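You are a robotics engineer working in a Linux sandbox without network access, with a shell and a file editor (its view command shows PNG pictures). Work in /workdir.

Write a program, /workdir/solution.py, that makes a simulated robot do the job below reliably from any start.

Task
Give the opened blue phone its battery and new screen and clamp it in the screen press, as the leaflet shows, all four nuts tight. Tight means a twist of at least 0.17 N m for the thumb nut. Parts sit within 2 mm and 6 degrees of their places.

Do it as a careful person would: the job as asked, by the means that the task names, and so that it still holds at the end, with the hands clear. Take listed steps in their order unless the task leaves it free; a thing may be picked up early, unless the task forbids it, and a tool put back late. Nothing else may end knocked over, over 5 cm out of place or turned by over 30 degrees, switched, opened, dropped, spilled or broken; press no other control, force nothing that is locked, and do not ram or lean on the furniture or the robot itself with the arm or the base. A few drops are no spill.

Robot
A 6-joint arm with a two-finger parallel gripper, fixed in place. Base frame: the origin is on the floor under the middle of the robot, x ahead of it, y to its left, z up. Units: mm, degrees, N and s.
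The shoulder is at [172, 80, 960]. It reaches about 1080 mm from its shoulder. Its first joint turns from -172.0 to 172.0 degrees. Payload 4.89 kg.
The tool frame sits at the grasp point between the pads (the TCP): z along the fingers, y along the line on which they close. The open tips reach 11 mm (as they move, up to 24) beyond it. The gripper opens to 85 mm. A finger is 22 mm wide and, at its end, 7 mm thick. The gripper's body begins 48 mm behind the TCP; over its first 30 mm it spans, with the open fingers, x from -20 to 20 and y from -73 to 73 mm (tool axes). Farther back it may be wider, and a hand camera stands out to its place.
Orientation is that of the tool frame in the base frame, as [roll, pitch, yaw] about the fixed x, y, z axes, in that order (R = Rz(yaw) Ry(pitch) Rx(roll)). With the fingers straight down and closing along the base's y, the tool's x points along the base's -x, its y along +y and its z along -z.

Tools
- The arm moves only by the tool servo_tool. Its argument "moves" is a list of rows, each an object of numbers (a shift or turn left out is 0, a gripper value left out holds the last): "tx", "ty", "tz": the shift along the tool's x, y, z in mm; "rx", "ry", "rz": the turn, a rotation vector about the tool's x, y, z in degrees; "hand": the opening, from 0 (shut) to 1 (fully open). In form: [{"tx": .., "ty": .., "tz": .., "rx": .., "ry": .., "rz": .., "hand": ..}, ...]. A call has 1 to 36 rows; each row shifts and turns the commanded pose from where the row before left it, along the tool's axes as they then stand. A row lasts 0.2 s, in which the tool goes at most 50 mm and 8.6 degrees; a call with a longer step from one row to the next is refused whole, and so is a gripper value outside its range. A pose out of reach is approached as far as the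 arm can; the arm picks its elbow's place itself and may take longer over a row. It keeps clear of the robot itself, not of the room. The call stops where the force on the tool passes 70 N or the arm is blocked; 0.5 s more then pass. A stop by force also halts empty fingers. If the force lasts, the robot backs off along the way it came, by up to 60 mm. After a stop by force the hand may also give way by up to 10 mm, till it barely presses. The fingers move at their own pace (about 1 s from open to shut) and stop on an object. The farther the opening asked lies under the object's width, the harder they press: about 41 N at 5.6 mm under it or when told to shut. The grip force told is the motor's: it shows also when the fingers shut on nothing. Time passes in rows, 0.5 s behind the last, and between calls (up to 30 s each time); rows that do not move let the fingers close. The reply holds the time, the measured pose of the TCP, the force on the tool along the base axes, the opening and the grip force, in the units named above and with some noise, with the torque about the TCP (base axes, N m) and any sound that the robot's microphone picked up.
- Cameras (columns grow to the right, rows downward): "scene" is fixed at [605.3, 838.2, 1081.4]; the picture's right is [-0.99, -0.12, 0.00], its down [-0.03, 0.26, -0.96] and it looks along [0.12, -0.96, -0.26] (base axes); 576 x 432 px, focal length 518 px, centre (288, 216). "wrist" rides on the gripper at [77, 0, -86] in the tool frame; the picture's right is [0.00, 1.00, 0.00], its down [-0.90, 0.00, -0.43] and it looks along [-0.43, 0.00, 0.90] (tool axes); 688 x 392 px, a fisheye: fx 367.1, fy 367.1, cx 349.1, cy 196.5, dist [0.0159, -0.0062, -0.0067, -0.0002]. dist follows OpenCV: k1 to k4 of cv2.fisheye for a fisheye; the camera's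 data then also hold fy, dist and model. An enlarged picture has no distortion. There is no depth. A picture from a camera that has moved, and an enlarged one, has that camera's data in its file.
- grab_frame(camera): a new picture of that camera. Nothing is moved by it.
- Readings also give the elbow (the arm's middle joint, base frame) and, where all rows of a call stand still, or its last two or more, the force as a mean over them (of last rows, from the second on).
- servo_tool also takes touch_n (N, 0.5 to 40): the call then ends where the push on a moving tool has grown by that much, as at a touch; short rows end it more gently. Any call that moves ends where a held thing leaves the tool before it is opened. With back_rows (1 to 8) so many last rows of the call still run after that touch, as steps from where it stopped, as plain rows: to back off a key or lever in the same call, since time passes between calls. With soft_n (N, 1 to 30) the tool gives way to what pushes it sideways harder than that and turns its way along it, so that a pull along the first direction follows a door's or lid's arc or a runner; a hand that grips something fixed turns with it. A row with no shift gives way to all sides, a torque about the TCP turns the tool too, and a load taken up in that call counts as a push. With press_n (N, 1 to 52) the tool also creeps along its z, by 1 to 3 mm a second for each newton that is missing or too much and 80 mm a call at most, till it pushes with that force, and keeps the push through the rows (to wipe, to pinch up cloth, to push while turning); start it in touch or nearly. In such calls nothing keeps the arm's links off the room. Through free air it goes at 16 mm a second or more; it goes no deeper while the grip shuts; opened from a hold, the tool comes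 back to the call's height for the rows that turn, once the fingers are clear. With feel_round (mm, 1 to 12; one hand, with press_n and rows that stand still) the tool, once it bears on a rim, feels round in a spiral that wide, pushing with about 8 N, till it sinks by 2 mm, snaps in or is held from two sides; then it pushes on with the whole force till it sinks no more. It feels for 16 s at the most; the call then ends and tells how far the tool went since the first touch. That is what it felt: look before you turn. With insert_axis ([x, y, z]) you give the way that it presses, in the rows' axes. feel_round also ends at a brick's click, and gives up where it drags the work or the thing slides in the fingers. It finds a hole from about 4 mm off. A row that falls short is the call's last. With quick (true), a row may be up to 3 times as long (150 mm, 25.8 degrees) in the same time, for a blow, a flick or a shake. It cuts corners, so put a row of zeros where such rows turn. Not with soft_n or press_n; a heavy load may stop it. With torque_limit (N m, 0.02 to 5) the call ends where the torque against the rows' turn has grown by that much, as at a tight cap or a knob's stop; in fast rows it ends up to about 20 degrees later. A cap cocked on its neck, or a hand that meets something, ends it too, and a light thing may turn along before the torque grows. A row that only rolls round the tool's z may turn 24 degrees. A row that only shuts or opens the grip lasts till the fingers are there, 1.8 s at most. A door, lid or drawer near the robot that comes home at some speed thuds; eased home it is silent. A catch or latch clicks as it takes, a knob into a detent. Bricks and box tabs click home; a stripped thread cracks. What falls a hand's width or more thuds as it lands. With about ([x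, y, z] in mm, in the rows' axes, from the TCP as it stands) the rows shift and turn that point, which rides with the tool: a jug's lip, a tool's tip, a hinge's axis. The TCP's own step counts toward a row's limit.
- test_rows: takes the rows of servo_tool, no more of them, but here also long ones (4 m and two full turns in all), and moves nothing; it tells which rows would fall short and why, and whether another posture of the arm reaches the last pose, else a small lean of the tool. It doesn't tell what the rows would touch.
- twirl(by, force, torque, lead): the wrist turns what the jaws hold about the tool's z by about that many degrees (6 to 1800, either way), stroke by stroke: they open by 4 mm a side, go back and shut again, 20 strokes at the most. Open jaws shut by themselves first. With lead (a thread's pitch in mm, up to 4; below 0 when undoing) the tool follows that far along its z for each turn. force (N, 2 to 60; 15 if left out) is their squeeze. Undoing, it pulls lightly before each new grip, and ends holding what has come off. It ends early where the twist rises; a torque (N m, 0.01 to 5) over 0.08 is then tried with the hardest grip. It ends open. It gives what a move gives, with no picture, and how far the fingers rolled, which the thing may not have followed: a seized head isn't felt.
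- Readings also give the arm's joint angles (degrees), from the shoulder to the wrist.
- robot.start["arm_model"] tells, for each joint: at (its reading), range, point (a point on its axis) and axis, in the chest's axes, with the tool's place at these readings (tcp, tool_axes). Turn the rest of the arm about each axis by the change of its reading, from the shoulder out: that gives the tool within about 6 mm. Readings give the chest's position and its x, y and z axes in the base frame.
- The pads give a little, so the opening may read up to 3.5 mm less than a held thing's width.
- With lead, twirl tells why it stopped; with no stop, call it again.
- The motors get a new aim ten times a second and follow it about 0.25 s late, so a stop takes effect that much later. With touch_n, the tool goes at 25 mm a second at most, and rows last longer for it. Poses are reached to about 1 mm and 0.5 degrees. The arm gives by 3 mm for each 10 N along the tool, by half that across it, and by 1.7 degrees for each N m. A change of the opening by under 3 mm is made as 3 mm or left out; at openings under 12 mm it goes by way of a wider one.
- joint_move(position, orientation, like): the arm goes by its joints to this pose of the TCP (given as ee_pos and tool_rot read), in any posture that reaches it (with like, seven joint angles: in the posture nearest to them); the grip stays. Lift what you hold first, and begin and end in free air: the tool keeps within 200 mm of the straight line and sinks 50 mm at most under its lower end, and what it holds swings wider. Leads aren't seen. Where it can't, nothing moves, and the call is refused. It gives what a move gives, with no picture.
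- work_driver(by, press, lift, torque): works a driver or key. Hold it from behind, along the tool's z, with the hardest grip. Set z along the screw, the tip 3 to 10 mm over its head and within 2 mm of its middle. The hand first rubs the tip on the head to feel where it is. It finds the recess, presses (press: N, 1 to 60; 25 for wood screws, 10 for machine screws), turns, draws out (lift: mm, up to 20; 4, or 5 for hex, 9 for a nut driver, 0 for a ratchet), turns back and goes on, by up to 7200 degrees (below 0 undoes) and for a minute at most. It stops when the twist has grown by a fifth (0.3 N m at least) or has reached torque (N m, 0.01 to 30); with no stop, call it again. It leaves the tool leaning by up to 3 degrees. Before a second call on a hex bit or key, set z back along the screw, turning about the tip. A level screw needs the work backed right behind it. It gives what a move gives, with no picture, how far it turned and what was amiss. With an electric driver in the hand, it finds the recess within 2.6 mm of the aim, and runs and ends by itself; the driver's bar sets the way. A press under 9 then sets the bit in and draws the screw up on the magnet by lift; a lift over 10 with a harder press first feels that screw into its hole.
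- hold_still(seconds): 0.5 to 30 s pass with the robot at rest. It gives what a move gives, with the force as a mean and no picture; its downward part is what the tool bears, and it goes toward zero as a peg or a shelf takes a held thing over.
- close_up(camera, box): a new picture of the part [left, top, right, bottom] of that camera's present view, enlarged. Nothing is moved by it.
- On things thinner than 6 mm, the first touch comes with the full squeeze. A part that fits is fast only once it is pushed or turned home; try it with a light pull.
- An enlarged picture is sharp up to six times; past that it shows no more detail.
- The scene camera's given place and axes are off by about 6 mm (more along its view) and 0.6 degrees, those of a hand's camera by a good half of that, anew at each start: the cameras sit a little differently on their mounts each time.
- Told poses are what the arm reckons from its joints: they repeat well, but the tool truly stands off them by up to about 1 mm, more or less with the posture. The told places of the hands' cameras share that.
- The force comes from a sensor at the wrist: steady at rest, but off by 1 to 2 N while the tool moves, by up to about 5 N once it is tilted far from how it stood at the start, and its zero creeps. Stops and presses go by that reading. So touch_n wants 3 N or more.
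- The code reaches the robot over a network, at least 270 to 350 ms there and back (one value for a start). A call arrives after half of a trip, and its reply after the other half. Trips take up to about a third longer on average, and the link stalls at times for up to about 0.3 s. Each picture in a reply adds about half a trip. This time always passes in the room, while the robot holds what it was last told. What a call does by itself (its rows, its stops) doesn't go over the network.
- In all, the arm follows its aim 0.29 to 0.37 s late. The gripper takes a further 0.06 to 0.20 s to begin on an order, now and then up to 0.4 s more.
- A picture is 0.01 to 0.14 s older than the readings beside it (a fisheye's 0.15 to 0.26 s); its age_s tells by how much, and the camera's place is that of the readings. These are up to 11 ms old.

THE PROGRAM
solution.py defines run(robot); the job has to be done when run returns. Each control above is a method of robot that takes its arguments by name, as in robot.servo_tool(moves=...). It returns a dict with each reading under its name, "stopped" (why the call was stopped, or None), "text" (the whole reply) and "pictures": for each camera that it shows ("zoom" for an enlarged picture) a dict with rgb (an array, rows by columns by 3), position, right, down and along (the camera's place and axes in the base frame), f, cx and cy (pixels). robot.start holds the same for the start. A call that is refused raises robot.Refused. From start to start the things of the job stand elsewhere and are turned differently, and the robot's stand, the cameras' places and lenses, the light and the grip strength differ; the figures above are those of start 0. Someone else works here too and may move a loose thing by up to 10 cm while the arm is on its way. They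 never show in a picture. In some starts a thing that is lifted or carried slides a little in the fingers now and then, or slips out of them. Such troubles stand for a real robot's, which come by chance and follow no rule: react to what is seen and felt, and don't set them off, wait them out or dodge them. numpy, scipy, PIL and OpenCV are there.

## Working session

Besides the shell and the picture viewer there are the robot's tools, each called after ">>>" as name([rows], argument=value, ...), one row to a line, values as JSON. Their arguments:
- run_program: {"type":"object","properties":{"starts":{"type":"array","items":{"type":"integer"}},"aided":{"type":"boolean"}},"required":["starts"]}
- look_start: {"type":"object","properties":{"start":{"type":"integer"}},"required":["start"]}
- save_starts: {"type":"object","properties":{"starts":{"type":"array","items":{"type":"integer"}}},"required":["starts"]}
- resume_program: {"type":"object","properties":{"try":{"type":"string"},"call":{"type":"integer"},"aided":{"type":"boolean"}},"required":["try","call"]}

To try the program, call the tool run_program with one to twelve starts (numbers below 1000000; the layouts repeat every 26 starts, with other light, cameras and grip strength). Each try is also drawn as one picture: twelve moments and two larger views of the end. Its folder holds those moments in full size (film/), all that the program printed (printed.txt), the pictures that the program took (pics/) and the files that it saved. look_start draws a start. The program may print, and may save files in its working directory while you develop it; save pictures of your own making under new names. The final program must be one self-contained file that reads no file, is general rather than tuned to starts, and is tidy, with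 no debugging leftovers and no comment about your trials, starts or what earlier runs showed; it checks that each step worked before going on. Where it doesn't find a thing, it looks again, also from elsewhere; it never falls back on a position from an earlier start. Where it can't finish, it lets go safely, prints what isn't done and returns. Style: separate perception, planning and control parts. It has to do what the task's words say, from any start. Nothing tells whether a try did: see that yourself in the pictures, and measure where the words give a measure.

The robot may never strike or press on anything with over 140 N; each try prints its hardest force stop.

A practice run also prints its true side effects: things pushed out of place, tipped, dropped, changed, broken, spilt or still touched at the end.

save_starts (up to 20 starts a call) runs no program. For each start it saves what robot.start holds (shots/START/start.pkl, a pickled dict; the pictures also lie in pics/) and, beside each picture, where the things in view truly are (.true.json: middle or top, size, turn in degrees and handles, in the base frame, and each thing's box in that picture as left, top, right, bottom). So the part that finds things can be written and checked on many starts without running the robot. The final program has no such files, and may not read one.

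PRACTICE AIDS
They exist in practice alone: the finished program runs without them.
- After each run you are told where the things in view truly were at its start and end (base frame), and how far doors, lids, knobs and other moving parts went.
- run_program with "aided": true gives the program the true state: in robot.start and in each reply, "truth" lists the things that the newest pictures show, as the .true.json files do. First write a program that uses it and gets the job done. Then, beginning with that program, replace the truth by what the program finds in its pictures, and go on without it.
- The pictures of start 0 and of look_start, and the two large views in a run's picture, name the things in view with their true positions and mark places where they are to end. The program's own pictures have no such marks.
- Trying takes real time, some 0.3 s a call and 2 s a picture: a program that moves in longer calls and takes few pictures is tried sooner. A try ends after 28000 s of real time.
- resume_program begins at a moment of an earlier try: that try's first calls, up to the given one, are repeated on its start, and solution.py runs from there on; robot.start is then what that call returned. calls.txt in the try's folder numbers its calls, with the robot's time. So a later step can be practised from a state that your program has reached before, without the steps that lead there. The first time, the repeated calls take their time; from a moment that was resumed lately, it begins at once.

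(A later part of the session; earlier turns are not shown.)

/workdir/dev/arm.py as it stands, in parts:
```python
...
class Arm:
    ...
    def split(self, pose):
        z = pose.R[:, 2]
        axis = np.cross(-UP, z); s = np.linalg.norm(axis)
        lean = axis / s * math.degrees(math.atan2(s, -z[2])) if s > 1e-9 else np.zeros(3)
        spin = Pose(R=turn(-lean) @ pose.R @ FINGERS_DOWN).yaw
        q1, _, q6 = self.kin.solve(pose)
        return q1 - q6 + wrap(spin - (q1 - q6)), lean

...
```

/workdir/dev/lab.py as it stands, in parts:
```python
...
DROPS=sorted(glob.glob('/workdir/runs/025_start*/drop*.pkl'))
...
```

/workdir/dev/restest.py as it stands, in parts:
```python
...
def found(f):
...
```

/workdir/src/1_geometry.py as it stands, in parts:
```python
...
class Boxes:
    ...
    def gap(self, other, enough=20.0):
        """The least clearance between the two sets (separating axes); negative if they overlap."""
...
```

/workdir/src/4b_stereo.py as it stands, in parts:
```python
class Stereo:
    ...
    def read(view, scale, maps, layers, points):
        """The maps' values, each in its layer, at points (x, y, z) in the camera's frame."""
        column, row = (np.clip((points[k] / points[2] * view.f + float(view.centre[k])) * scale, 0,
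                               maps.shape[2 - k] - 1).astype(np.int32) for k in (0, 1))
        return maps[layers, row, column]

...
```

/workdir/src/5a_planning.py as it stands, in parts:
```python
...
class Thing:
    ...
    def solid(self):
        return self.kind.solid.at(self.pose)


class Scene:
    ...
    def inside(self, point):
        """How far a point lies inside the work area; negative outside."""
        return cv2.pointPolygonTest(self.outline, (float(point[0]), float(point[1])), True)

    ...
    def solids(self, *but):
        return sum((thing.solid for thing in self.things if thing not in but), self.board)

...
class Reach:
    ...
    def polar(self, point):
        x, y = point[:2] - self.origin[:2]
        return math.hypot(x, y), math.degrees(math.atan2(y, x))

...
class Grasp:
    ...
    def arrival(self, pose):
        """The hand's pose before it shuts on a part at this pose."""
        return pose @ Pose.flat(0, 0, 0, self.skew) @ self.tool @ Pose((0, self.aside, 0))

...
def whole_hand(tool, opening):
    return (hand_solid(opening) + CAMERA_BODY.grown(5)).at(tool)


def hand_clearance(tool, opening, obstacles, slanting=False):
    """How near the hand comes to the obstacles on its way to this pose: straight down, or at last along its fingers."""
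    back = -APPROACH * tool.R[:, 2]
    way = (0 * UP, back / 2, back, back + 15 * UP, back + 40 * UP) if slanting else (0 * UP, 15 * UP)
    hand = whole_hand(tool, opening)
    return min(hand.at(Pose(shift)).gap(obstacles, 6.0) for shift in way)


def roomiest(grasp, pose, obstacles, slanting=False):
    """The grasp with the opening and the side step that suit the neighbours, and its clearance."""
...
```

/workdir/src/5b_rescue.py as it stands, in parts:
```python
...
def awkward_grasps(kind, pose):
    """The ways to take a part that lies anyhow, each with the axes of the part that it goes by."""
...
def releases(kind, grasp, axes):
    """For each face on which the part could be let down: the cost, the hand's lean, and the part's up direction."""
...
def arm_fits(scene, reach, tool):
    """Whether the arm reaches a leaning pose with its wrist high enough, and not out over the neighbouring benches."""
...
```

```bash
cd /workdir && cat dev/lab.py dev/debug.py dev/drops.py dev/restest.py dev/plantest.py dev/loctest.py dev/digest.py dev/show.py; ls runs; diff src_v24/7_job.py src/7_job.py; ls src_v24; cat src_v24/4*.py | sed -n 60,140p
```

```text
import sys,json,pickle,time,os,glob; os.chdir('/tmp'); _out=sys.stdout; sys.path.insert(0,'/workdir/dev')
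exec(compile(''.join(open(f).read() for f in sorted(glob.glob('/workdir/src/[0-9]*.py'))),'all','exec'))
exec(open('/workdir/dev/aided.py').read().split('def aided_stock')[0])
from tile import tile
np.set_printoptions(suppress=True, precision=2, linewidth=200)
Pose.__repr__ = lambda s: f"<{s.p[0]:.2f} {s.p[1]:.2f} {s.p[2]:.2f} r {turn_of(s.R)[0]:.1f} {turn_of(s.R)[1]:.1f} yaw {s.yaw:.2f}>"
def log(*a): pass
def load_view(run,n):
    d=pickle.load(open(f'/workdir/runs/{run}/v{n:03d}.pkl','rb'))
    return View(dict(rgb=cv2.imdecode(d['jpg'],1)[:,:,::-1],f=d['f'],cx=d['cx'],cy=d['cy'],dist=d['dist']),Pose(*d['tool']),d['opening'],Pose(*d['mount']))
def load_fits(run):
    f=open(f'/workdir/runs/{run}/fits.pkl','rb'); o=[]
    while True:
        try: n,k,p,b,a,kw,r,q=pickle.load(f); o.append((n,KINDS[k],Pose(*p),Boxes(*b),a,kw,Pose(*r),q))
        except EOFError: return o
def load_survey(f):
    d=pickle.load(open(f,'rb')); v=View(d['pic'],Pose(*d['tool']),d['opening'],Pose(*d['mount'])); v.truth=d['truth']; v.base=Pose(*d['base']) if 'base' in d else None; return v
def draw(view,items,scale=1):
    c=cv2.resize(view.rgb[:,:,::-1].copy(),None,fx=scale,fy=scale)
    for kind,p,col in items:
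        for u in view.project(p(visible_edges(view,kind,p,NOTHING)[:,:3])): cv2.circle(c,tuple(np.rint(((u+.5)*scale-.5)*16).astype(int)),12,col,-1,cv2.LINE_AA,4)
    return c
def load_drop(f):
    d=pickle.load(open(f,'rb')); d['name']=f.split('start')[-1].replace('/drop',':')[:-4]
    d['views']=[View(dict(rgb=cv2.imdecode(v['jpg'],1)[:,:,::-1],f=v['f'],cx=v['cx'],cy=v['cy'],dist=v['dist']),Pose(*v['tool']),v['opening'],Pose(*v['mount'])) for v in d['views']]
    d['k']=KINDS[d['kind']]; d['things']=[Thing(KINDS[n],Pose(p,R),f) for n,p,R,f in d['things']]
    seen=[]
    for t in d['truth']:
        if t['name']==d['kind'] and not any(t['centre']==u['centre'] for u in seen): seen.append(t)
    d['true']=sorted(seen,key=lambda t:length(np.array(t['centre'][:2])-d['spot'][:2]))
    return d
DROPS=sorted(glob.glob('/workdir/runs/025_start*/drop*.pkl'))
def crop(view,point,half,items=(),size=260):
    u=view.project(np.array([point],float))[0]; s=view.f/length(view.camera.p-point)*half; k=size/(2*s)
    c=cv2.warpAffine(view.rgb[:,:,::-1].copy(),np.array([[k,0,size/2-k*u[0]],[0,k,size/2-k*u[1]]]),(size,size),flags=cv2.INTER_CUBIC)
    for kind,p,col in items:
        for w in view.project(p(visible_edges(view,kind,p,NOTHING)[:,:3])): cv2.circle(c,tuple(np.rint(((w-u)*k+size/2)*16).astype(int)),12,col,-1,cv2.LINE_AA,4)
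    return c

import pickle, time
np.set_printoptions(suppress=True, precision=2, linewidth=200)
Pose.__repr__ = lambda s: f"<{s.p[0]:.2f} {s.p[1]:.2f} {s.p[2]:.2f} r {turn_of(s.R)[0]:.1f} {turn_of(s.R)[1]:.1f} yaw {s.yaw:.2f}>"
DBG = dict(n=0, arm=None, fits=[])
def log(*a):
    print(f"[{DBG.get('clock', 0):.0f}s]" if DBG['arm'] else '', *[round(float(x), 2) if isinstance(x, (float, np.floating)) else x for x in a], flush=True)
_init = Arm.__init__
def _arm_init(self, robot): _init(self, robot); DBG['arm'] = self
Arm.__init__ = _arm_init
_look = Eye.look
def _eye_look(self, *a, **k):
    v = _look(self, *a, **k); DBG['n'] += 1; v.n = DBG['n']; v.canvas = v.rgb[:, :, ::-1].copy()
    pickle.dump(dict(jpg=cv2.imencode('.jpg', v.canvas, [1, 97])[1], f=v.f, cx=v.centre[0], cy=v.centre[1], dist=v.dist, tool=(v.tool.p, v.tool.R), mount=(v.mount.p, v.mount.R), opening=v.opening), open(f'v{v.n:03d}.pkl', 'wb'))
    return v
Eye.look = _eye_look
_fit = fit
def fit(view, kind, pose, others, *a, **k):
    p, q = _fit(view, kind, pose, others, *a, **k)
    if hasattr(view, 'n'):
        col = (255, 0, 255) if kind is BASE else (0, 255, 0) if q > .4 else (0, 0, 255)
        for u in view.project(p(visible_edges(view, kind, p, others)[:, :3])): cv2.circle(view.canvas, tuple(np.rint(u * 16).astype(int)), 14, col, -1, cv2.LINE_AA, 4)
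        cv2.putText(view.canvas, str(view.n), (5, 22), 0, .7, (0, 255, 255), 2)
        cv2.imwrite(f'v{view.n:03d}.jpg', view.canvas)
        pickle.dump((view.n, kind.name, (pose.p, pose.R), (others.centres, others.axes, others.halves), a, k, (p.p, p.R), q), open('fits.pkl', 'ab'))
        DBG['last'] = view.n
    return p, q
_log = log
def log(*a): _log(*(((f"v{DBG.get('last')}",) if a[0] == 'see' else ()) + a))
import sys
sys.stdout = open('log.txt', 'w')
_run = run
def run(robot):
    pickle.dump({k: v for k, v in robot.start.items()}, open('start.pkl', 'wb')); t0 = time.time()
    try: _run(robot); DBG['arm'] and log('END real', time.time() - t0, 'cpu', time.process_time(), 'at', time.strftime('%H:%M:%S'))
    except Exception:
        import traceback; traceback.print_exc(file=sys.stdout); sys.stdout.flush(); print('CRASH', traceback.format_exc()[-300:], file=sys.stderr)
_note = Arm.note
def _arm_note(self, reply):
    r = _note(self, reply); DBG['clock'] = reply.get('clock', 0)
    known = ('clock', 'ee_pos', 'tool_rot', 'contact_force', 'mean force', 'ft_torque', 'grip_width', 'gripper_force', 'joint', 'elbow', 'chest', 'truth', 'fingers rolled', 'strokes')
    extra = [l for l in reply.get('text', '').split('\n') if l.strip() and not l.startswith(known)]
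    if extra and DBG['arm']: log('  !', ' | '.join(extra)[:300])
    return r
Arm.note = _arm_note
import random
def drop_run(self):
    rnd = random.Random(int(sum(self.arm.robot.start['pictures']['wrist']['rgb'].ravel()[::97].astype(int))))
    self.get_ready()
    k = rnd.choice([0, 0, 1, 2, 3, 4, 4, 5, 6, 7, 8, 10]); log('assemble', k)
    arm, scene, reach = self.arm, self.scene, self.reach
    for step in LEAFLET[:k]:
        try: self.persist(lambda: self.try_step(step), step.kind)
        except MISHAPS: break
    todo = [t for t in scene.things if not t.fitted]; rnd.shuffle(todo)
    for n, thing in enumerate(todo):
        try:
            step = rnd.choice([s for s in LEAFLET if s.kind is thing.kind])
            self.lookout.inspect(thing)
            seat = scene.base.pose @ step.seat
            opts = [g for g in grasps(thing.kind, (0, 8, -8, 16, -16)) if reach.allows(g.arrival(thing.pose), 6) and hand_clearance(g.arrival(thing.pose), g.opening, scene.solids(thing)) > 1]
            if not opts: continue
            g = min(opts, key=lambda g: g.cost + abs(reach.solve(g.arrival(thing.pose))[2]) / 60)
            self.pick(thing, g)
            h = self.clear_height(); goal = seat @ g.tool
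            if abs(reach.solve(goal)[2]) > 170: goal = seat @ Pose.flat(0, 0, 0, 180) @ g.tool
            poses = arm.route([reach.within(Pose(np.r_[p.p[:2], h], p.R)) for p in (arm.aim, goal)], 30.0)
            d = np.array([length((p.p - scene.base.pose.p)[:2]) for p in poses])
            lim = rnd.choice([170, 140, 110, 80])
            near = [i for i in range(3, len(poses)) if d[i] < lim] or [len(poses) - 1]
            i = rnd.choice(near[:4])
            poses = (poses + poses[-1:] * 2)[:i + 2]
            if len(poses) > 30: arm.follow(poses[:-10], rest=0); poses = poses[-10:]
            rows = []
            for pose in poses:
                s, arm.aim = arm.aim.inv() @ pose, pose
                rows.append(dict(zip(("tx", "ty", "tz", "rx", "ry", "rz"), map(float, [*s.p, *turn_of(s.R)]))))
            rows[-3]['hand'] = min(1, (g.width + 6) / 85)
            arm.holding = None; self.held = None
            arm.send(rows)
            spot = poses[-2].p
            _, az = reach.polar(spot); views = []; truth = []
            for spin in (-110, 0, 110):
                arm.travel(hand_pose(np.r_[spot[:2], scene.mat + 160], az + spin), scene.mat + 160, FULL_OPENING)
                r = arm.robot.close_up(camera='wrist', box=[153, 0, 545, 392]); v = self.eye.view(r['pictures']['zoom']); truth += r.get('truth', [])
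                views.append(dict(jpg=cv2.imencode('.jpg', v.rgb[:, :, ::-1], [1, 97])[1], f=v.f, cx=v.centre[0], cy=v.centre[1], dist=v.dist, tool=(v.tool.p, v.tool.R), mount=(v.mount.p, v.mount.R), opening=v.opening))
            pickle.dump(dict(views=views, truth=truth, kind=thing.kind.name, spot=spot, mat=scene.mat, things=[(t.kind.name, t.pose.p, t.pose.R, t.fitted) for t in scene.things if t is not thing]), open(f'drop{n:02d}.pkl', 'wb'))
            c = sorted([t for t in truth if t['name'] == thing.kind.name], key=lambda t: length(np.array(t['centre'][:2]) - spot[:2]))
            log('DROP', n, thing.kind.name, spot, c and {k: c[0][k] for k in ('centre', 'yaw', 'tilt', 'foot_top_z')})
            scene.things.remove(thing)
            scene.things.append(Thing(NUT, Pose(scene.base.pose.p + UP * 62)))  if n == 0 else None
        except MISHAPS as e:
            log('TROUBLE', repr(e))
            self.held = None; arm.jaws(85)
            with suppress(*MISHAPS): self.back_off(0)
Job.run = drop_run
exec(open('/workdir/dev/lab.py').read())
import multiprocessing as mp
def found(f):
    c=f[:-4]+'.found'
    d=load_drop(f); k=d['k']
    known=[t for t in d['things'] if not (t.kind is NUT and t.pose.p[2]>d['mat']+70)]
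    if not os.path.exists(c):
        S=Stereo(d['views'],k,np.r_[d['spot'][:2],d['mat']+20],d['mat'],sum((t.solid for t in known),NOTHING))
        q,p=S.sightings(110)[0]; pickle.dump((q,p.p,p.R),open(c,'wb'))
    q,p,R=pickle.load(open(c,'rb'))
    start=pickle.load(open(os.path.dirname(f)+'/start.pkl','rb'))
    first=load_drop(sorted(glob.glob(os.path.dirname(f)+'/drop*.pkl'))[0])
    sc=Scene(known[0].pose); sc.lay_out([Thing(KINDS[n],Pose(*a)) for n,a in FIRST(f)]); sc.things=known; sc.base=known[0]
    th=Thing(k,Pose(p,R)); sc.things.append(th)
    return d,q,sc,Reach(start),th
import re
def FIRST(f):
    l=[l for l in open(os.path.dirname(f)+'/log.txt') if ' stock ' in l][0]
    return [(n,(np.array(eval(p)),np.eye(3))) for n,p in re.findall(r"\('([a-z ]+)', [\d.]+, array\((\[.*?\])\)",l)]
def one(f):
    d,q,sc,reach,th=found(f); t0=time.time(); out=f"{d['name']:6s} {th.kind.name:13s} q {q:.2f} tilt {th.pose.tilt:4.0f} z {th.middle[2]-sc.mat:4.0f}"
    if q<.55 or th.pose.level: return None
    for n in range(4):
        w=plan_rescue(sc,reach,th)
        if not w: out+=' NONE <<<'; break
        g,end,rest=w; a=g.arrival(th.pose); held=end@g.tool.inv()
        out+=f" | w {g.width:.0f} b {g.bite} s {g.slack} c {g.cost:.0f} lean {spin_and_lean(a)[1][:2].round()}>{spin_and_lean(end)[1][:2].round()} off {math.degrees(math.acos(min(1,held.R[2]@rest.R[2]))):.0f} fall {th.kind.solid.at(held).bottom-sc.mat:.0f} -> {rest.tilt:.0f}"
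        th.pose=tidied(th.kind,rest,sc.mat)
        if th.pose.level: break
    return out+f' t {time.time()-t0:.0f}'
if __name__=='__main__':
    fs=[f for f in DROPS if len(sys.argv)<2 or any(a in pickle.load(open(f,'rb'))['kind'] for a in sys.argv[1:])]
    cv2.setNumThreads(1)
    with mp.Pool(2) as P:
        for s in P.imap(one,fs):
            if s: print(s,flush=True)
import sys,json,pickle,time,os; os.chdir('/tmp'); out=sys.stdout; sys.path.insert(0,'/workdir')
exec(open('/workdir/dev/lab.py').read())
for s in map(int,sys.argv[1:] or range(26)):
    t0=time.time(); st=pickle.load(open(f'/workdir/shots/{s}/start.pkl','rb')); reach=Reach(st); T={}
    for c in('scene','wrist'):
        for t in json.load(open(f'/workdir/shots/{s}/pics/000_{c}.true.json'))['things']: T[(t['name'],tuple(t['centre']))]=t
    sc=Scene(true_pose([t for t in T.values() if t['name']=='press base'][0]))
    sc.restock([Thing(KINDS[t['name']],true_pose(t)) for t in T.values() if t['name'] in KINDS and t['name']!='press base'])
    o=[]
    for step in LEAFLET:
        if not sc.loose(step.kind): o.append('?'); continue
        th=min(sc.loose(step.kind),key=lambda t:reach.polar(t.pose.p)[0]); d=step.kind.name.split()[-1][:4]
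        if step.ledge is not None and not any(t.kind is PHONE and t.fitted for t in sc.things): continue
        for i in range(4):
            if w:=plan_fitting(sc,reach,th,step):
                g=w[0]; room=roomiest(g,th.pose,sc.solids(th))[1]; l=spin_and_lean(g.tool)[1][1]
                if room<2.4 or l or g.width==70 or g.bite!=step.kind.bite: d+=f'(room {room:.1f} w{g.width:.0f} l{l:.0f} b{g.bite})'
                th.pose,th.fitted=w[1],True; break
            if w:=plan_parking(sc,reach,th,step): d+=f' P{spin_and_lean(w[0].tool)[1][1]:.0f}w{w[0].width:.0f}'; th.pose=w[1]
            elif w:=plan_hooking(sc,reach,th): d+=f' H{spin_and_lean(w[0][0])[1][1]:.0f}'; th.pose=w[1]
            else: d+=' NONE'; break
        if len(d)>4: o.append(d)
    print(s,f'{time.time()-t0:.0f}s',' | '.join(o),flush=True)
exec(open('/workdir/dev/lab.py').read())
import multiprocessing as mp
VIEW_ERROR=float(os.environ.get('VE',VIEW_ERROR))
def centre_of(kind,pose):
    c=kind.solid.corners(); return pose((c.min(0)+c.max(0))/2)
def one(f):
    d=load_drop(f); k=d['k']; t0=time.time()
    known=[t for t in d['things'] if not (t.kind is NUT and t.pose.p[2]>d['mat']+70)]
    others=sum((t.solid for t in known),NOTHING)
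    S=Stereo(d['views'],k,np.r_[d['spot'][:2],d['mat']+20],d['mat'],others)
    r=S.sightings(110); t1=time.time()
    q,p=r[0]; cen=centre_of(k,p)
    t=min(d['true'],key=lambda t:length(cen-t['centre'])); e=length(cen-t['centre'])
    tilt=math.degrees(math.acos(np.clip(p.R[2,2],-1,1)))
    rival=max([s for s,o in r if length(centre_of(k,o)-cen)<8 and ((o.R[:,2]@p.R[:,2]<0) or (k.period==360 and o.R[:,1]@p.R[:,1]<0))]+[0]) if not k.reversible else 0
    de=abs(tilt-t['tilt']) if not k.reversible else min(abs(tilt-t['tilt']),abs(180-tilt-t['tilt']))
    ims=[crop(v,cen if e<5 else d['true'][0]['centre'],length(k.halves)*1.4+5,[(k.all_round,p,(255,0,255))],200) for v in d['views']]
    cv2.putText(ims[0],d['name'],(2,12),0,.4,(0,0,255),1)
    return f"{d['name']:6s} {k.name:13s} q {q:.2f} rival {rival:.2f} err {e:5.1f} dz {cen[2]-t['centre'][2]-d['mat']+742:4.1f} tilt {tilt:4.0f} true {t['tilt']:4d} dist {length(np.array(t['centre'][:2])-d['spot'][:2]):4.0f} t {t1-t0:.1f}",e>3 or de>5,ims
if __name__=='__main__':
    fs=[f for f in DROPS if len(sys.argv)<2 or any(a in pickle.load(open(f,'rb'))['kind'] for a in sys.argv[1:])]
    cv2.setNumThreads(1); bad=[]
    with mp.Pool(2) as P:
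        for s,e,ims in P.imap(one,fs):
            print(s,'  <<<' if e else '',flush=True)
            if e: bad+=ims
    if bad: tile(bad,9,'/tmp/a.png',None)
import sys,glob,re
for d in sorted(glob.glob(f'/workdir/runs/{sys.argv[1]}_start*'),key=lambda d:int(d.split('start')[-1])):
    L=open(d+'/log.txt').read().split('\n'); print('==',d.split('/')[-1])
    pat=re.compile(sys.argv[2]); n=0
    for l in L:
        if pat.search(l):
            print(re.sub(r'<[-\d. ]+r [-\d. ]+yaw [-\d.]+> (?=[\d.]+ <)','',l)[:170]); n+=1
            if n>=int(sys.argv[3] if len(sys.argv)>3 else 30): break
import sys,glob,cv2; sys.path.insert(0,'/workdir/dev')
from tile import tile
d=sorted(glob.glob(f'/workdir/runs/{sys.argv[1]}'))[-1]; cols=int(sys.argv[2]); size=int(sys.argv[3])
ns=[]
for a in sys.argv[4:]:
    ns+=list(range(int(a.split('-')[0]),int(a.split('-')[-1])+1))
import pickle,os
def get(n):
    f=f'{d}/v{n:03d}.jpg'
    return cv2.imread(f) if os.path.exists(f) else cv2.imdecode(pickle.load(open(f[:-3]+'pkl','rb'))['jpg'],1)
tile([get(n) for n in ns],cols,'/tmp/a.png',size or None)
002_start1
004_start0
005_start0
006_start0
007_start0
008_start0
009_start0
010_start0
010_start2
010_start23
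010_start7
011_start4
012_start0
013_start0
014_start0
015_start0
016_start0
016_start3
017_start0
018_start11
018_start13
018_start14
018_start15
018_start17
018_start18
018_start2
018_start22
018_start6
018_start7
018_start8
018_start9
019_start14
020_start14
021_start14
022_start14
023_start26
023_start41
024_start28
024_start32
024_start33
024_start34
024_start37
024_start38
024_start40
024_start43
024_start44
024_start47
024_start48
024_start50
025_start0
025_start1
025_start10
025_start11
025_start2
025_start3
025_start4
025_start5
025_start6
025_start7
025_start8
025_start9
1_geometry.py
2_catalogue.py
3_perception.py
4_search.py
5_planning.py
6_control.py
7_job.py
        tints.append(np.where(view.shows(pose(points), others), likeness, 0.5).mean())
    return quality / kind.clarity * (0.3 + 0.7 * min(tints)) * (0.3 + 0.7 * in_sight)


def sightings_of(view, kind, z, count, others, sigma=(3, 3, 0, 0, 0, 3)):
    """Pairs of a resemblance and a pose for things of this kind whose top faces lie at about this height."""
    for guess in Overhead(view, z, others).candidates(kind, count):
        pose, quality = fit(view, kind, guess, others, sigma, (4, 4, 0, 0, 0, 5))
        yield resemblance(view, kind, pose, quality, others), pose


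def search_closely(view, kind, heights, others):
    """Sightings in a near view of a part that may lie at any of the heights, and may lean on something."""
    free = (3, 3, 4, 6, 6, 3)
    level = sorted((s for z in heights for s in sightings_of(view, kind, z, 2, others, (3, 3, 4, 0, 0, 3))),
                   key=lambda sighting: -sighting[0])
    for score, pose in level[:6]:
        options = [(score + 0.06, pose)]
        for lean in itertools.product((-12, 0, 12), repeat=2):
            leaning, _ = fit(view, kind, pose.nudged((0, 0, 0, *lean, 0)), others, free, (4, 4, 6, 0, 0, 0))
            leaning, quality = fit(view, kind, leaning, others, free)
            options.append((resemblance(view, kind, leaning, quality, others), leaning))
        yield max(options, key=lambda option: option[0])


def share_a_place(kind, pose, other_kind, other_pose):
    """Whether two parts at these poses would be in each other's way."""
    pairs = (kind, pose), (other_kind, other_pose)
    columns = [k.solid.grown([0, 0, 50]).at(Pose.flat(*p.p, p.yaw)) for k, p in pairs]
    heights_overlap = min(p.p[2] for _, p in pairs) - max(p.p[2] - k.height - k.perch for k, p in pairs) > 2.4
    return heights_overlap and columns[0].gap(columns[1], 1.0) < -4


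def sort_out(sightings, wanted, fitted):
    """The best of the sightings (resemblance, kind, pose) that can all be true, as many as are wanted."""
    chosen = []
    for score, kind, pose in sorted(sightings, key=lambda sighting: -sighting[0]):
        if (sum(k is kind for _, k, _ in chosen) < wanted[kind]
                and not any(share_a_place(kind, pose, k, p) for _, k, p in chosen)
                and not any(thing.kind is kind and length(thing.pose.p - pose.p) < 12 for thing in fitted)):
            chosen.append((score, kind, pose))
    return chosen
```

View /workdir/start0/pics/000_scene.png

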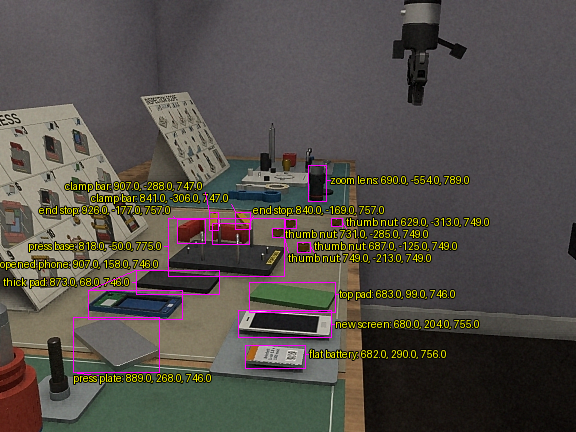

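```bash
cd /workdir && sed -i 's/sc.restock(\[Thing(KINDS\[t\[.name.\]\],true_pose(t))/sc.lay_out([Thing(KINDS[t["name"]],true_pose(t))/' dev/plantest.py && export OMP_NUM_THREADS=1 && (python dev/plantest.py 0 1 2 3 4 5 6 7 8 9 10 11 12 > /tmp/p1.txt 2>&1 & python dev/plantest.py 13 14 15 16 17 18 19 20 21 22 23 24 25 > /tmp/p2.txt 2>&1; wait); cat /tmp/p1.txt /tmp/p2.txt
```

```text
0 0s 
1 0s 
2 1s stop P32w70 | bar P0w16
3 0s 
4 0s 
5 0s bar P-12w16
6 2s bar H-16 P-8w16 | bar H48 P24w16 | nut P-4w24
7 0s 
8 1s bar H20 P-8w16
9 2s stop P-12w16 | plat P0w58 | nut P-4w24
10 1s stop P-8w70 | nut P-4w24
11 3s stop P36w70 | pad P-4w58 | plat P0w58 | nut P-4w24 | nut P20w24
12 3s phon P-4w58 | plat P-8w58 | nut P-12w24 | nut P16w24
13 2s plat P-12w58 | nut P-4w24 | nut P-12w24
14 2s bar H40 P-24w16 | nut P-4w24 | nut P-12w24
15 2s stop P-8w70 | plat P-8w58 | nut P-12w24 | nut P20w24
16 1s bar P20w16 | nut P-4w24
17 0s 
18 2s stop(room 4.0 w70 l0 b16) | stop P36w16 | plat P-8w58 | nut P-12w24 | nut P16w24
19 0s stop P20w16
20 1s nut P-8w24
21 2s stop P20w16 | nut P-12w24 | nut P-12w24
22 1s stop P-4w16 | stop P24w70 | pad(room 1.2 w58 l0 b6) | plat P-8w58 | bar P-4w16
23 1s stop P-8w16 | nut P24w24
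24 1s stop P-8w16 | pad(room -1.0 w58 l0 b6) | bar P-4w16
25 0s bar P16w16
```

```bash
cd /workdir && export OMP_NUM_THREADS=1 && time python dev/restest.py 2>&1 | cut -c1-250
```

```text
0:01   clamp bar     q 0.95 tilt   17 z   20 | w 16 b 10 s 8 c 13 lean [  5. -16.]>[ 0. -0.] off 0 fall 0 -> 0 t 0
0:03   press plate   q 0.81 tilt    7 z   11 | w 58 b 10 s 8 c 9 lean [-5.  0.]>[ 0. -4.] off 0 fall 1 -> 0 t 0
0:06   top pad       q 0.88 tilt   45 z   60 | w 58 b 16 s 8 c 32 lean [-42.  13.]>[ 0. -3.] off 0 fall 7 -> 0 t 1
0:09   new screen    q 1.00 tilt    5 z    6 | w 54 b 3 s 4 c 27 lean [ 0. -0.]>[0. 5.] off 0 fall 0 -> 0 t 0
1:04   opened phone  q 0.89 tilt   14 z   12 NONE <<< t 1
1:05   press plate   q 0.97 tilt    9 z   15 | w 58 b 10 s 8 c 11 lean [-2. -8.]>[0. 1.] off 0 fall 1 -> 0 t 0
1:06   new screen    q 0.91 tilt   20 z   10 NONE <<< t 0
1:07   top pad       q 0.90 tilt    7 z   12 | w 58 b 10 s 8 c 9 lean [-4. -0.]>[0. 6.] off 0 fall 1 -> 0 t 0
1:08   flat battery  q 0.87 tilt    9 z   20 | w 66 b 10 s 8 c 12 lean [ 1. -8.]>[0. 1.] off 0 fall 5 -> 0 t 0
1:11   end stop      q 0.60 tilt   79 z   18 | w 70 b 16 s 8 c 16 lean [-13. -32.]>[ 0. 45.] off 2 fall 0 -> 0 t 0
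1:12   end stop      q 0.83 tilt   89 z   16 | w 30 b 16 s 8 c 5 lean [-1. -0.]>[0. 0.] off 0 fall 0 -> 90 | w 70 b 16 s 8 c 13 lean [ -0. -32.]>[ 0. 58.] off 0 fall 0 -> 0 t 1
1:13   thumb nut     q 0.63 tilt  179 z    4 | w 24 b 3 s 8 c 41 lean [  1. -24.]>[-0. 45.] off 21 fall 0 -> 90 | w 24 b 10 s 8 c 20 lean [ -0. -32.]>[ 0. 45.] off 13 fall 3 -> 0 t 1
10:02  clamp bar     q 0.89 tilt   19 z   23 | w 16 b 10 s 6 c 16 lean [  7. -16.]>[0. 2.] off 0 fall 0 -> 0 t 1
10:03  top pad       q 0.82 tilt   11 z   17 | w 58 b 16 s 8 c 18 lean [10. -0.]>[ 0. -6.] off 0 fall 7 -> 0 t 1
10:04  thumb nut     q 0.68 tilt  176 z    5 NONE <<< t 1
10:06  press plate   q 0.71 tilt   12 z   13 | w 58 b 6 s 8 c 16 lean [-12.  -0.]>[ 0. -1.] off 0 fall 0 -> 0 t 0
11:02  end stop      q 0.75 tilt  118 z   14 | w 70 b 16 s 8 c 9 lean [ -0. -16.]>[ 0. 12.] off 0 fall 0 -> 90 | w 70 b 16 s 8 c 13 lean [  0. -32.]>[ 0. 58.] off 0 fall 0 -> 0 t 1
11:03  clamp bar     q 0.77 tilt   89 z    7 | w 10 b 16 s 8 c 16 lean [-1. 40.]>[-45.   0.] off 45 fall 0 -> 0 t 0
11:04  clamp bar     q 0.95 tilt    4 z   21 | w 16 b 16 s 8 c 7 lean [-0.  0.]>[ 0. -3.] off 0 fall 6 -> 0 t 0
11:08  flat battery  q 0.80 tilt   28 z   10 | w 66 b 6 s 8 c 22 lean [ -0. -32.]>[ 0. -4.] off 0 fall 1 -> 0 t 0
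11:12  opened phone  q 0.96 tilt   45 z   37 | w 58 b 16 s 6 c 18 lean [-42.   0.]>[ 0. 19.] off 0 fall 7 -> 0 t 1
11:13  press plate   q 0.89 tilt   11 z   11 | w 58 b 6 s 8 c 28 lean [11.  0.]>[ 0. -1.] off 0 fall 0 -> 0 t 1
2:02   top pad       q 0.82 tilt   53 z   31 | w 8 b 16 s 8 c 55 lean [-40. -34.]>[-36.   0.] off 54 fall 0 -> 0 t 1
2:04   thumb nut     q 0.60 tilt  177 z   19 | w 24 b 3 s 8 c 42 lean [  2. -32.]>[ 0. 60.] off 0 fall 0 -> 90 | w 24 b 10 s 8 c 20 lean [  0. -32.]>[ 0. 45.] off 13 fall 2 -> 0 t 5
2:06   thumb nut     q 0.74 tilt  179 z    4 NONE <<< t 1
3:03   thumb nut     q 0.78 tilt   90 z   59 | w 24 b 6 s 8 c 24 lean [ -5. -24.]>[ 0. 45.] off 21 fall 0 -> 0 t 1
4:00   thick pad     q 0.99 tilt   17 z   16 | w 58 b 10 s 8 c 22 lean [16.  0.]>[0. 4.] off 0 fall 1 -> 0 t 0
4:02   top pad       q 0.82 tilt   18 z   18 | w 58 b 10 s 8 c 17 lean [-18.   0.]>[0. 2.] off 0 fall 1 -> 0 t 0
4:03   clamp bar     q 1.01 tilt   10 z   14 | w 16 b 16 s 8 c 8 lean [3. 8.]>[ 0. -2.] off 0 fall 6 -> 0 t 0
4:04   thumb nut     q 0.81 tilt  179 z    5 | w 24 b 3 s 8 c 42 lean [ -1. -32.]>[-0. 58.] off 0 fall 0 -> 90 | w 24 b 10 s 8 c 20 lean [ -0. -32.]>[ 0. 45.] off 13 fall 2 -> 0 t 1
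4:05   clamp bar     q 0.93 tilt   11 z   16 | w 16 b 16 s 8 c 8 lean [-2.  8.]>[ 0. -3.] off 0 fall 6 -> 0 t 0
4:06   thumb nut     q 0.82 tilt  180 z    4 NONE <<< t 1
4:07   flat battery  q 0.89 tilt   18 z   26 | w 66 b 10 s 8 c 14 lean [-16.  -0.]>[0. 8.] off 0 fall 5 -> 0 t 0
4:10   new screen    q 1.03 tilt    5 z    4 NONE <<< t 0
5:00   new screen    q 0.65 tilt   62 z   25 NONE <<< t 3
5:02   thick pad     q 0.91 tilt   50 z   52 | w 58 b 16 s 8 c 16 lean [ 28. -15.]>[ 0. 27.] off 0 fall 6 -> 0 t 0
5:05   thumb nut     q 0.67 tilt   93 z   12 | w 24 b 3 s 6 c 31 lean [12.  0.]>[ 0. 45.] off 48 fall -0 -> 0 t 1
5:06   press plate   q 0.92 tilt   29 z   18 | w 58 b 3 s 8 c 33 lean [29. -0.]>[0. 0.] off 0 fall 0 -> 0 t 0
5:08   flat battery  q 0.59 tilt  179 z    5 | w 36 b 6 s 8 c 28 lean [  1. -40.]>[ 0. 65.] off 74 fall 0 -> 0 t 0
6:00   opened phone  q 0.89 tilt    4 z   17 | w 58 b 6 s 8 c 16 lean [ 3. -0.]>[ 0. -3.] off 0 fall 0 -> 0 t 1
6:01   new screen    q 1.04 tilt   20 z   15 | w 54 b 3 s 6 c 44 lean [19.  0.]>[0. 5.] off 0 fall 0 -> 0 t 1
6:03   end stop      q 0.84 tilt   90 z   29 | w 70 b 6 s 8 c 31 lean [ 4. 56.]>[  0. -34.] off 0 fall 0 -> 0 t 1
6:04   press plate   q 0.97 tilt   13 z   16 | w 58 b 10 s 8 c 11 lean [-12.   0.]>[0. 6.] off 0 fall 1 -> 0 t 0
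6:05   thumb nut     q 0.80 tilt   90 z   12 | w 24 b 10 s 8 c 20 lean [  1. -32.]>[ 0. 45.] off 13 fall 2 -> 0 t 0
6:07   thumb nut     q 0.82 tilt  180 z    4 NONE <<< t 1
6:09   end stop      q 0.93 tilt  180 z   29 | w 70 b 16 s 8 c 11 lean [  0. -24.]>[ 0. 45.] off 21 fall 0 -> 90 NONE <<< t 1
7:01   clamp bar     q 0.96 tilt   30 z   31 | w 16 b 16 s 6 c 11 lean [14. -0.]>[  0. -27.] off 0 fall 6 -> 0 t 1
7:03   clamp bar     q 0.98 tilt   30 z   31 | w 16 b 16 s 6 c 11 lean [14. -0.]>[  0. -27.] off 0 fall 6 -> 0 t 1
8:02   thumb nut     q 0.68 tilt   97 z   12 NONE <<< t 1
9:03   clamp bar     q 0.69 tilt   89 z    8 | w 10 b 16 s 8 c 16 lean [  1. -40.]>[45.  0.] off 45 fall 0 -> 0 t 0
9:04   clamp bar     q 0.93 tilt   14 z   17 | w 16 b 16 s 8 c 10 lean [-10.   8.]>[ 0. -2.] off 0 fall 6 -> 0 t 0
real	0m20.715s
user	0m40.410s
sys	0m0.461s
```

```bash
cd /workdir && cat > /tmp/why.py <<'EOF'
src=open('/workdir/dev/restest.py').read().split("if __name__")[0]
exec(src)
def why(name):
    f=[f for f in DROPS if f.endswith(f"start{name.split(':')[0]}/drop{name.split(':')[1]}.pkl")][0]
    d,q,scene,reach,thing=found(f); kind=thing.kind; obstacles=scene.solids(thing)
    print('==',name,kind.name,thing.pose,'bottom',thing.solid.bottom-scene.mat,'r',reach.polar(thing.middle),'inside',scene.inside(thing.middle),'gap',thing.solid.gap(obstacles), 'near',[(t.kind.name,round(thing.solid.gap(t.solid),1)) for t in scene.things if t is not thing and thing.solid.gap(t.solid)<20], 'board',thing.solid.gap(scene.board))
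    c=Counter(); lows=[]
    for grasp,axes in awkward_grasps(kind,thing.pose):
        tool=thing.pose@grasp.tool; c['all']+=1
        low=whole_hand(tool,grasp.width).bottom-scene.mat; lows.append(low)
        if low<=0.3: c['low']+=1; continue
        if not arm_fits(scene,reach,tool): c['arm']+=1; continue
        if not list(releases(kind,grasp,axes)): c['norelease']+=1; continue
        g,room=roomiest(grasp,thing.pose,obstacles,True)
        if room<=-0.5: c['room']+=1; continue
        if hand_clearance(g.arrival(thing.pose), g.opening, thing.solid, True) <= 0.5: c['self']+=1; continue
        c['ok']+=1
    print(c,max(lows))
for n in '1:04 1:06 10:04 2:06 4:06 4:10 5:00 6:07 8:02'.split(): why(n)
EOF
OMP_NUM_THREADS=1 python /tmp/why.py
```

```text
== 1:04 opened phone <748.82 -112.34 758.32 r 11.4 11.1 yaw -84.80> bottom 0.23887238808958955 r (697.7539545182128, -9.19286534162765) inside 91.79504558899382 gap -0.14608493874263528 near [('press base', -0.1), ('thick pad', 0.5)] board 20.0
Counter({'all': 1064, 'low': 591, 'room': 340, 'arm': 133}) 5.1237079955817535
== 1:06 new screen <659.33 -38.71 753.25 r -15.9 -15.6 yaw -91.26> bottom -0.5871728102114275 r (600.6056208122045, -3.742752911924946) inside 129.4845386434996 gap 0.7956395260625537 near [('thick pad', 4.7), ('top pad', 0.8)] board 20.0
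Counter({'all': 1016, 'low': 1016}) -3.4024633220633405
== 10:04 thumb nut <876.97 70.70 741.74 r -58.4 169.6 yaw -142.06> bottom -1.1919660467599442 r (820.0714774615475, 4.929343728782713) inside 89.00843767830052 gap 14.229439527232556 near [('new screen', 14.2)] board 20.0
Counter({'all': 1456, 'low': 1240, 'ok': 185, 'arm': 24, 'room': 7}) 5.552969085775089
== 2:06 thumb nut <641.62 -215.37 741.24 r 96.8 -151.6 yaw -114.89> bottom -1.4678145106912552 r (619.9919952759825, -20.328616286973617) inside 51.565943691423946 gap 20.0 near [] board 20.0
Counter({'all': 1440, 'low': 1284, 'ok': 149, 'arm': 6, 'room': 1}) 3.267610189064385
== 4:06 thumb nut <688.14 -175.87 741.30 r 177.9 -26.9 yaw -17.18> bottom -0.9534078660367413 r (652.3765497137008, -15.638203528547148) inside 142.4123030658502 gap 20.0 near [] board 20.0
Counter({'all': 1440, 'low': 1152, 'ok': 253, 'room': 24, 'arm': 11}) 3.6168823822901004
== 4:10 new screen <652.75 118.47 747.09 r 3.1 5.0 yaw -79.41> bottom -0.9049893443271912 r (604.5574465326667, 11.31128339426431) inside 105.88244731347764 gap -0.5731146355494974 near [] board -0.5731146355494974
Counter({'all': 1016, 'low': 1016}) -0.48910232971468304
== 5:00 new screen <774.26 -38.53 768.35 r -47.5 -49.0 yaw -88.67> bottom 0.23985867833323482 r (715.3824802526087, -3.1691963474462) inside 156.0986898683757 gap -1.711094305522525 near [('press base', -1.7), ('thick pad', 10.8), ('end stop', 10.0)] board 20.0
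Counter({'all': 1144, 'room': 453, 'ok': 351, 'arm': 326, 'low': 14}) 42.1467633705754
== 6:07 thumb nut <722.76 -214.68 740.81 r 152.9 94.8 yaw 63.61> bottom -1.2108564658510659 r (696.6238767837814, -17.965739325929537) inside 39.006696336482676 gap 20.0 near [] board 20.0
Counter({'all': 1440, 'low': 1224, 'ok': 207, 'arm': 9}) 3.327737124074474
== 8:02 thumb nut <887.75 -359.98 753.28 r -46.9 92.7 yaw -107.86> bottom -0.6742662131787256 r (897.57562077378, -23.550652920577566) inside 89.0818982095758 gap 20.0 near [] board 20.0
Counter({'all': 936, 'low': 705, 'ok': 130, 'arm': 101}) 11.102695504601684
```

```bash
cd /workdir && python - <<'EOF'
import json
for s in (0,6,11):
    names=set()
    for c in ('scene','wrist'):
        for t in json.load(open(f'shots/{s}/pics/000_{c}.true.json'))['things']:
            if t['name'] not in names and s==0 or 'leaf' in t['name'] or 'board' in t['name']: print(s,{k:v for k,v in t.items() if k!='box'})
            names.add(t['name'])
EOF
cat dev/aided.py; ls runs/024_start28 | head -30; grep -h "END" runs/024_start*/log.txt; grep -c TROUBLE runs/024_start*/log.txt;  grep  TROUBLE runs/024_start*/log.txt | cut -c1-140 | head -60
```

```text
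0 {'name': 'press base', 'centre': [818.0, -50.0, 775.0], 'size': [124.0, 184.0, 67.0], 'yaw': -95.0, 'tilt': 0, 'foot_top_z': [742.0, 809.0]}
0 {'name': 'end stop', 'centre': [840.0, -169.0, 757.0], 'size': [70.0, 25.0, 30.0], 'yaw': 169.0, 'tilt': 0, 'foot_top_z': [742.0, 772.0]}
0 {'name': 'thick pad', 'centre': [873.0, 68.0, 746.0], 'size': [58.0, 122.0, 8.0], 'yaw': 86.0, 'tilt': 0, 'foot_top_z': [742.0, 750.0]}
0 {'name': 'top pad', 'centre': [683.0, 99.0, 746.0], 'size': [58.0, 122.0, 8.0], 'yaw': -101.0, 'tilt': 0, 'foot_top_z': [742.0, 750.0]}
0 {'name': 'opened phone', 'centre': [907.0, 158.0, 746.0], 'size': [58.0, 122.0, 8.0], 'yaw': -94.0, 'tilt': 0, 'foot_top_z': [742.0, 750.0]}
0 {'name': 'flat battery', 'centre': [682.0, 290.0, 756.0], 'size': [36.0, 66.0, 4.0], 'yaw': -91.0, 'tilt': 0, 'foot_top_z': [754.0, 758.0]}
0 {'name': 'new screen', 'centre': [680.0, 204.0, 755.0], 'size': [54.0, 118.0, 3.0], 'yaw': -91.0, 'tilt': 0, 'foot_top_z': [754.0, 757.0]}
0 {'name': 'press plate', 'centre': [889.0, 268.0, 746.0], 'size': [58.0, 122.0, 8.0], 'yaw': -129.0, 'tilt': 0, 'foot_top_z': [742.0, 750.0]}
0 {'name': 'clamp bar', 'centre': [841.0, -306.0, 747.0], 'size': [112.0, 16.0, 10.0], 'yaw': -65.0, 'tilt': 0, 'foot_top_z': [742.0, 752.0]}
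0 {'name': 'thumb nut', 'centre': [629.0, -313.0, 749.0], 'size': [24.0, 24.0, 14.0], 'yaw': 128.0, 'tilt': 0, 'foot_top_z': [742.0, 756.0]}
0 {'name': 'zoom lens', 'centre': [690.0, -554.0, 789.0], 'size': [46.0, 46.0, 94.0], 'yaw': -90.0, 'tilt': 0, 'foot_top_z': [742.0, 836.0]}

KINDS = {k.name: k for k in (BASE, STOP, THICK_PAD, TOP_PAD, PLATE, PHONE, BATTERY, SCREEN, BAR, NUT)}
def true_pose(t):
    k = KINDS[t['name']]
    z = {BASE: t['foot_top_z'][0] + 14, SCREEN: t['centre'][2] + 1.5}.get(k, t['foot_top_z'][1])
    P = Pose.flat(*t['centre'][:2], z, t['yaw'] + (-90 if k in (STOP, BAR) else 0))
    return P @ Pose((-4.5, 0, 0)) if k is STOP else P
def aided_stock(self):
    sc = self.scene; sc.things = [t for t in sc.things if t.fitted]
    for pose in self.outposts():
        self.arm.travel(pose, pose.p[2], FULL_OPENING)
        r = self.arm.robot.grab_frame(camera='wrist'); v = self.eye.view(r['pictures']['wrist'])
        DBG['s'] = DBG.get('s', 0) + 1
        pickle.dump(dict(pic=r['pictures']['wrist'], tool=(v.tool.p, v.tool.R), mount=(v.mount.p, v.mount.R), opening=v.opening, truth=r['truth'], base=(sc.base.pose.p, sc.base.pose.R)), open(f"s{DBG['s']:02d}.pkl", 'wb'))
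        for t in r['truth'] + (self.arm.robot.start['truth'] if DBG['s'] == 5 else []):
            if t['name'] in KINDS and t['name'] != 'press base':
                P = true_pose(t).raised(sc.mat - 742)
                if not any(o.kind.name == t['name'] and length(o.pose.p - P.p) < 6 for o in sc.things):
                    sc.add(Thing(KINDS[t['name']], P))
                    if DBG['s'] > 5 or t['tilt']: log('stock', t['name'], t['centre'], t['yaw'], t['tilt'])
def aided_survey(self):
    T = self.arm.robot.start['truth']
    for az in (0, -35):
        self.arm.travel(hand_pose(self.reach.point(620, az, 1080), az), 1080, FULL_OPENING)
        r = self.arm.robot.grab_frame(camera='wrist'); v = self.eye.view(r['pictures']['wrist'])
        pickle.dump(dict(pic=r['pictures']['wrist'], tool=(v.tool.p, v.tool.R), mount=(v.mount.p, v.mount.R), opening=v.opening, truth=r['truth']), open(f"b{-az:02d}.pkl", 'wb'))
    self.scene = Scene(self.calibrate(true_pose([t for t in T if t['name'] == 'press base'][0])))
    self.take_stock()
Job.survey = aided_survey; Job.take_stock = aided_stock
calls.txt
film
film.png
fits.pkl
log.txt
pics
printed.txt
solution.py
start.pkl
v001.jpg
v001.pkl
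v002.jpg
v002.pkl
v003.jpg
v003.pkl
v004.jpg
v004.pkl
v005.jpg
v005.pkl
v006.pkl
v007.jpg
v007.pkl
v008.jpg
v008.pkl
v009.jpg
v009.pkl
v010.jpg
v010.pkl
v011.jpg
v011.pkl
[770s] END real 1099.88 cpu 215.8 at 20:34:40
[1778s] END real 3045.17 cpu 82.85 at 21:06:42
[1573s] END real 2717.46 cpu 114.04 at 21:01:13
[1824s] END real 3391.21 cpu 54.47 at 21:12:26
[1280s] END real 2151.84 cpu 48.11 at 20:51:46
[1760s] END real 2608.18 cpu 224.82 at 21:00:15
[1277s] END real 1944.62 cpu 58.18 at 20:48:47
[1325s] END real 2181.3 cpu 42.85 at 20:52:40
[944s] END real 1220.9 cpu 167.46 at 20:37:09
[2118s] END real 3392.15 cpu 71.76 at 21:12:49
[1674s] END real 2561.91 cpu 119.67 at 20:59:26
[1119s] END real 1581.73 cpu 474.92 at 20:43:14
runs/024_start28/log.txt:8
runs/024_start32/log.txt:0
runs/024_start33/log.txt:4
runs/024_start34/log.txt:0
runs/024_start37/log.txt:0
runs/024_start38/log.txt:12
runs/024_start40/log.txt:0
runs/024_start43/log.txt:0
runs/024_start44/log.txt:9
runs/024_start47/log.txt:2
runs/024_start48/log.txt:3
runs/024_start50/log.txt:8
runs/024_start28/log.txt:[309s] TROUBLE Trouble('the part slipped out of the fingers')
runs/024_start28/log.txt:[377s] TROUBLE Trouble('the fingers met something beside the flat battery')
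runs/024_start28/log.txt:[438s] TROUBLE Trouble('the fingers met something beside the flat battery')
runs/024_start28/log.txt:[498s] TROUBLE Trouble('the fingers met something beside the flat battery')
runs/024_start28/log.txt:[568s] TROUBLE Trouble('the fingers met something beside the flat battery')
runs/024_start28/log.txt:[632s] TROUBLE Trouble('the fingers met something beside the flat battery')
runs/024_start28/log.txt:[694s] TROUBLE Trouble('the fingers met something beside the flat battery')
runs/024_start28/log.txt:[765s] TROUBLE Trouble('the fingers met something beside the flat battery')
runs/024_start33/log.txt:[192s] TROUBLE Trouble('the thick pad is no longer under the hand')
runs/024_start33/log.txt:[425s] TROUBLE Trouble('the part slipped out of the fingers')
runs/024_start33/log.txt:[671s] TROUBLE Trouble('the part slipped out of the fingers')
runs/024_start33/log.txt:[1083s] TROUBLE Trouble('the part slipped out of the fingers')
runs/024_start38/log.txt:[254s] TROUBLE Trouble('the part slipped out of the fingers')
runs/024_start38/log.txt:[346s] TROUBLE Trouble('the part slipped out of the fingers')
runs/024_start38/log.txt:[406s] TROUBLE Trouble('the fingers met something beside the flat battery')
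runs/024_start38/log.txt:[660s] TROUBLE Trouble('the part slipped out of the fingers')
runs/024_start38/log.txt:[887s] TROUBLE Trouble('the top pad does not go home')
runs/024_start38/log.txt:[1013s] TROUBLE Trouble('the top pad does not go home')
runs/024_start38/log.txt:[1143s] TROUBLE Trouble('the top pad does not go home')
runs/024_start38/log.txt:[1266s] TROUBLE Trouble('the top pad does not go home')
runs/024_start38/log.txt:[1411s] TROUBLE Trouble('the top pad does not go home')
runs/024_start38/log.txt:[1554s] TROUBLE Trouble('the top pad does not go home')
runs/024_start38/log.txt:[1697s] TROUBLE Trouble('the top pad does not go home')
runs/024_start38/log.txt:[1755s] TROUBLE Trouble('the part slipped out of the fingers')
runs/024_start44/log.txt:[440s] TROUBLE Trouble('the part slipped out of the fingers')
runs/024_start44/log.txt:[527s] TROUBLE Trouble('the part slipped out of the fingers')
runs/024_start44/log.txt:[590s] TROUBLE Trouble('the clamp bar is not between the fingers')
runs/024_start44/log.txt:[642s] TROUBLE Trouble('the clamp bar is no longer under the hand')
runs/024_start44/log.txt:[693s] TROUBLE Trouble('the clamp bar is no longer under the hand')
runs/024_start44/log.txt:[757s] TROUBLE Trouble('the clamp bar is not between the fingers')
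runs/024_start44/log.txt:[816s] TROUBLE Trouble('the clamp bar is no longer under the hand')
runs/024_start44/log.txt:[874s] TROUBLE Trouble('the clamp bar is not between the fingers')
runs/024_start44/log.txt:[938s] TROUBLE Trouble('the clamp bar is not between the fingers')
runs/024_start47/log.txt:[703s] TROUBLE Trouble('a move was refused: row 1 steps farther than a row can; nothing moved')
runs/024_start47/log.txt:[844s] TROUBLE Trouble('the thumb nut is no longer under the hand')
runs/024_start48/log.txt:[97s] TROUBLE Trouble('the end stop is no longer under the hand')
runs/024_start48/log.txt:[525s] TROUBLE Trouble('the part slipped out of the fingers')
runs/024_start48/log.txt:[576s] TROUBLE Trouble('the hand met something over the top pad')
runs/024_start50/log.txt:[279s] TROUBLE Trouble('the part slipped out of the fingers')
runs/024_start50/log.txt:[398s] TROUBLE Trouble('the opened phone is not where it was')
runs/024_start50/log.txt:[522s] TROUBLE Trouble('the opened phone is not where it was')
runs/024_start50/log.txt:[619s] TROUBLE Trouble('no opened phone was found')
runs/024_start50/log.txt:[762s] TROUBLE Trouble('the opened phone is not where it was')
runs/024_start50/log.txt:[888s] TROUBLE Trouble('the opened phone is not where it was')
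runs/024_start50/log.txt:[980s] TROUBLE Trouble('no opened phone was found')
runs/024_start50/log.txt:[1089s] TROUBLE Trouble('no opened phone was found')
```

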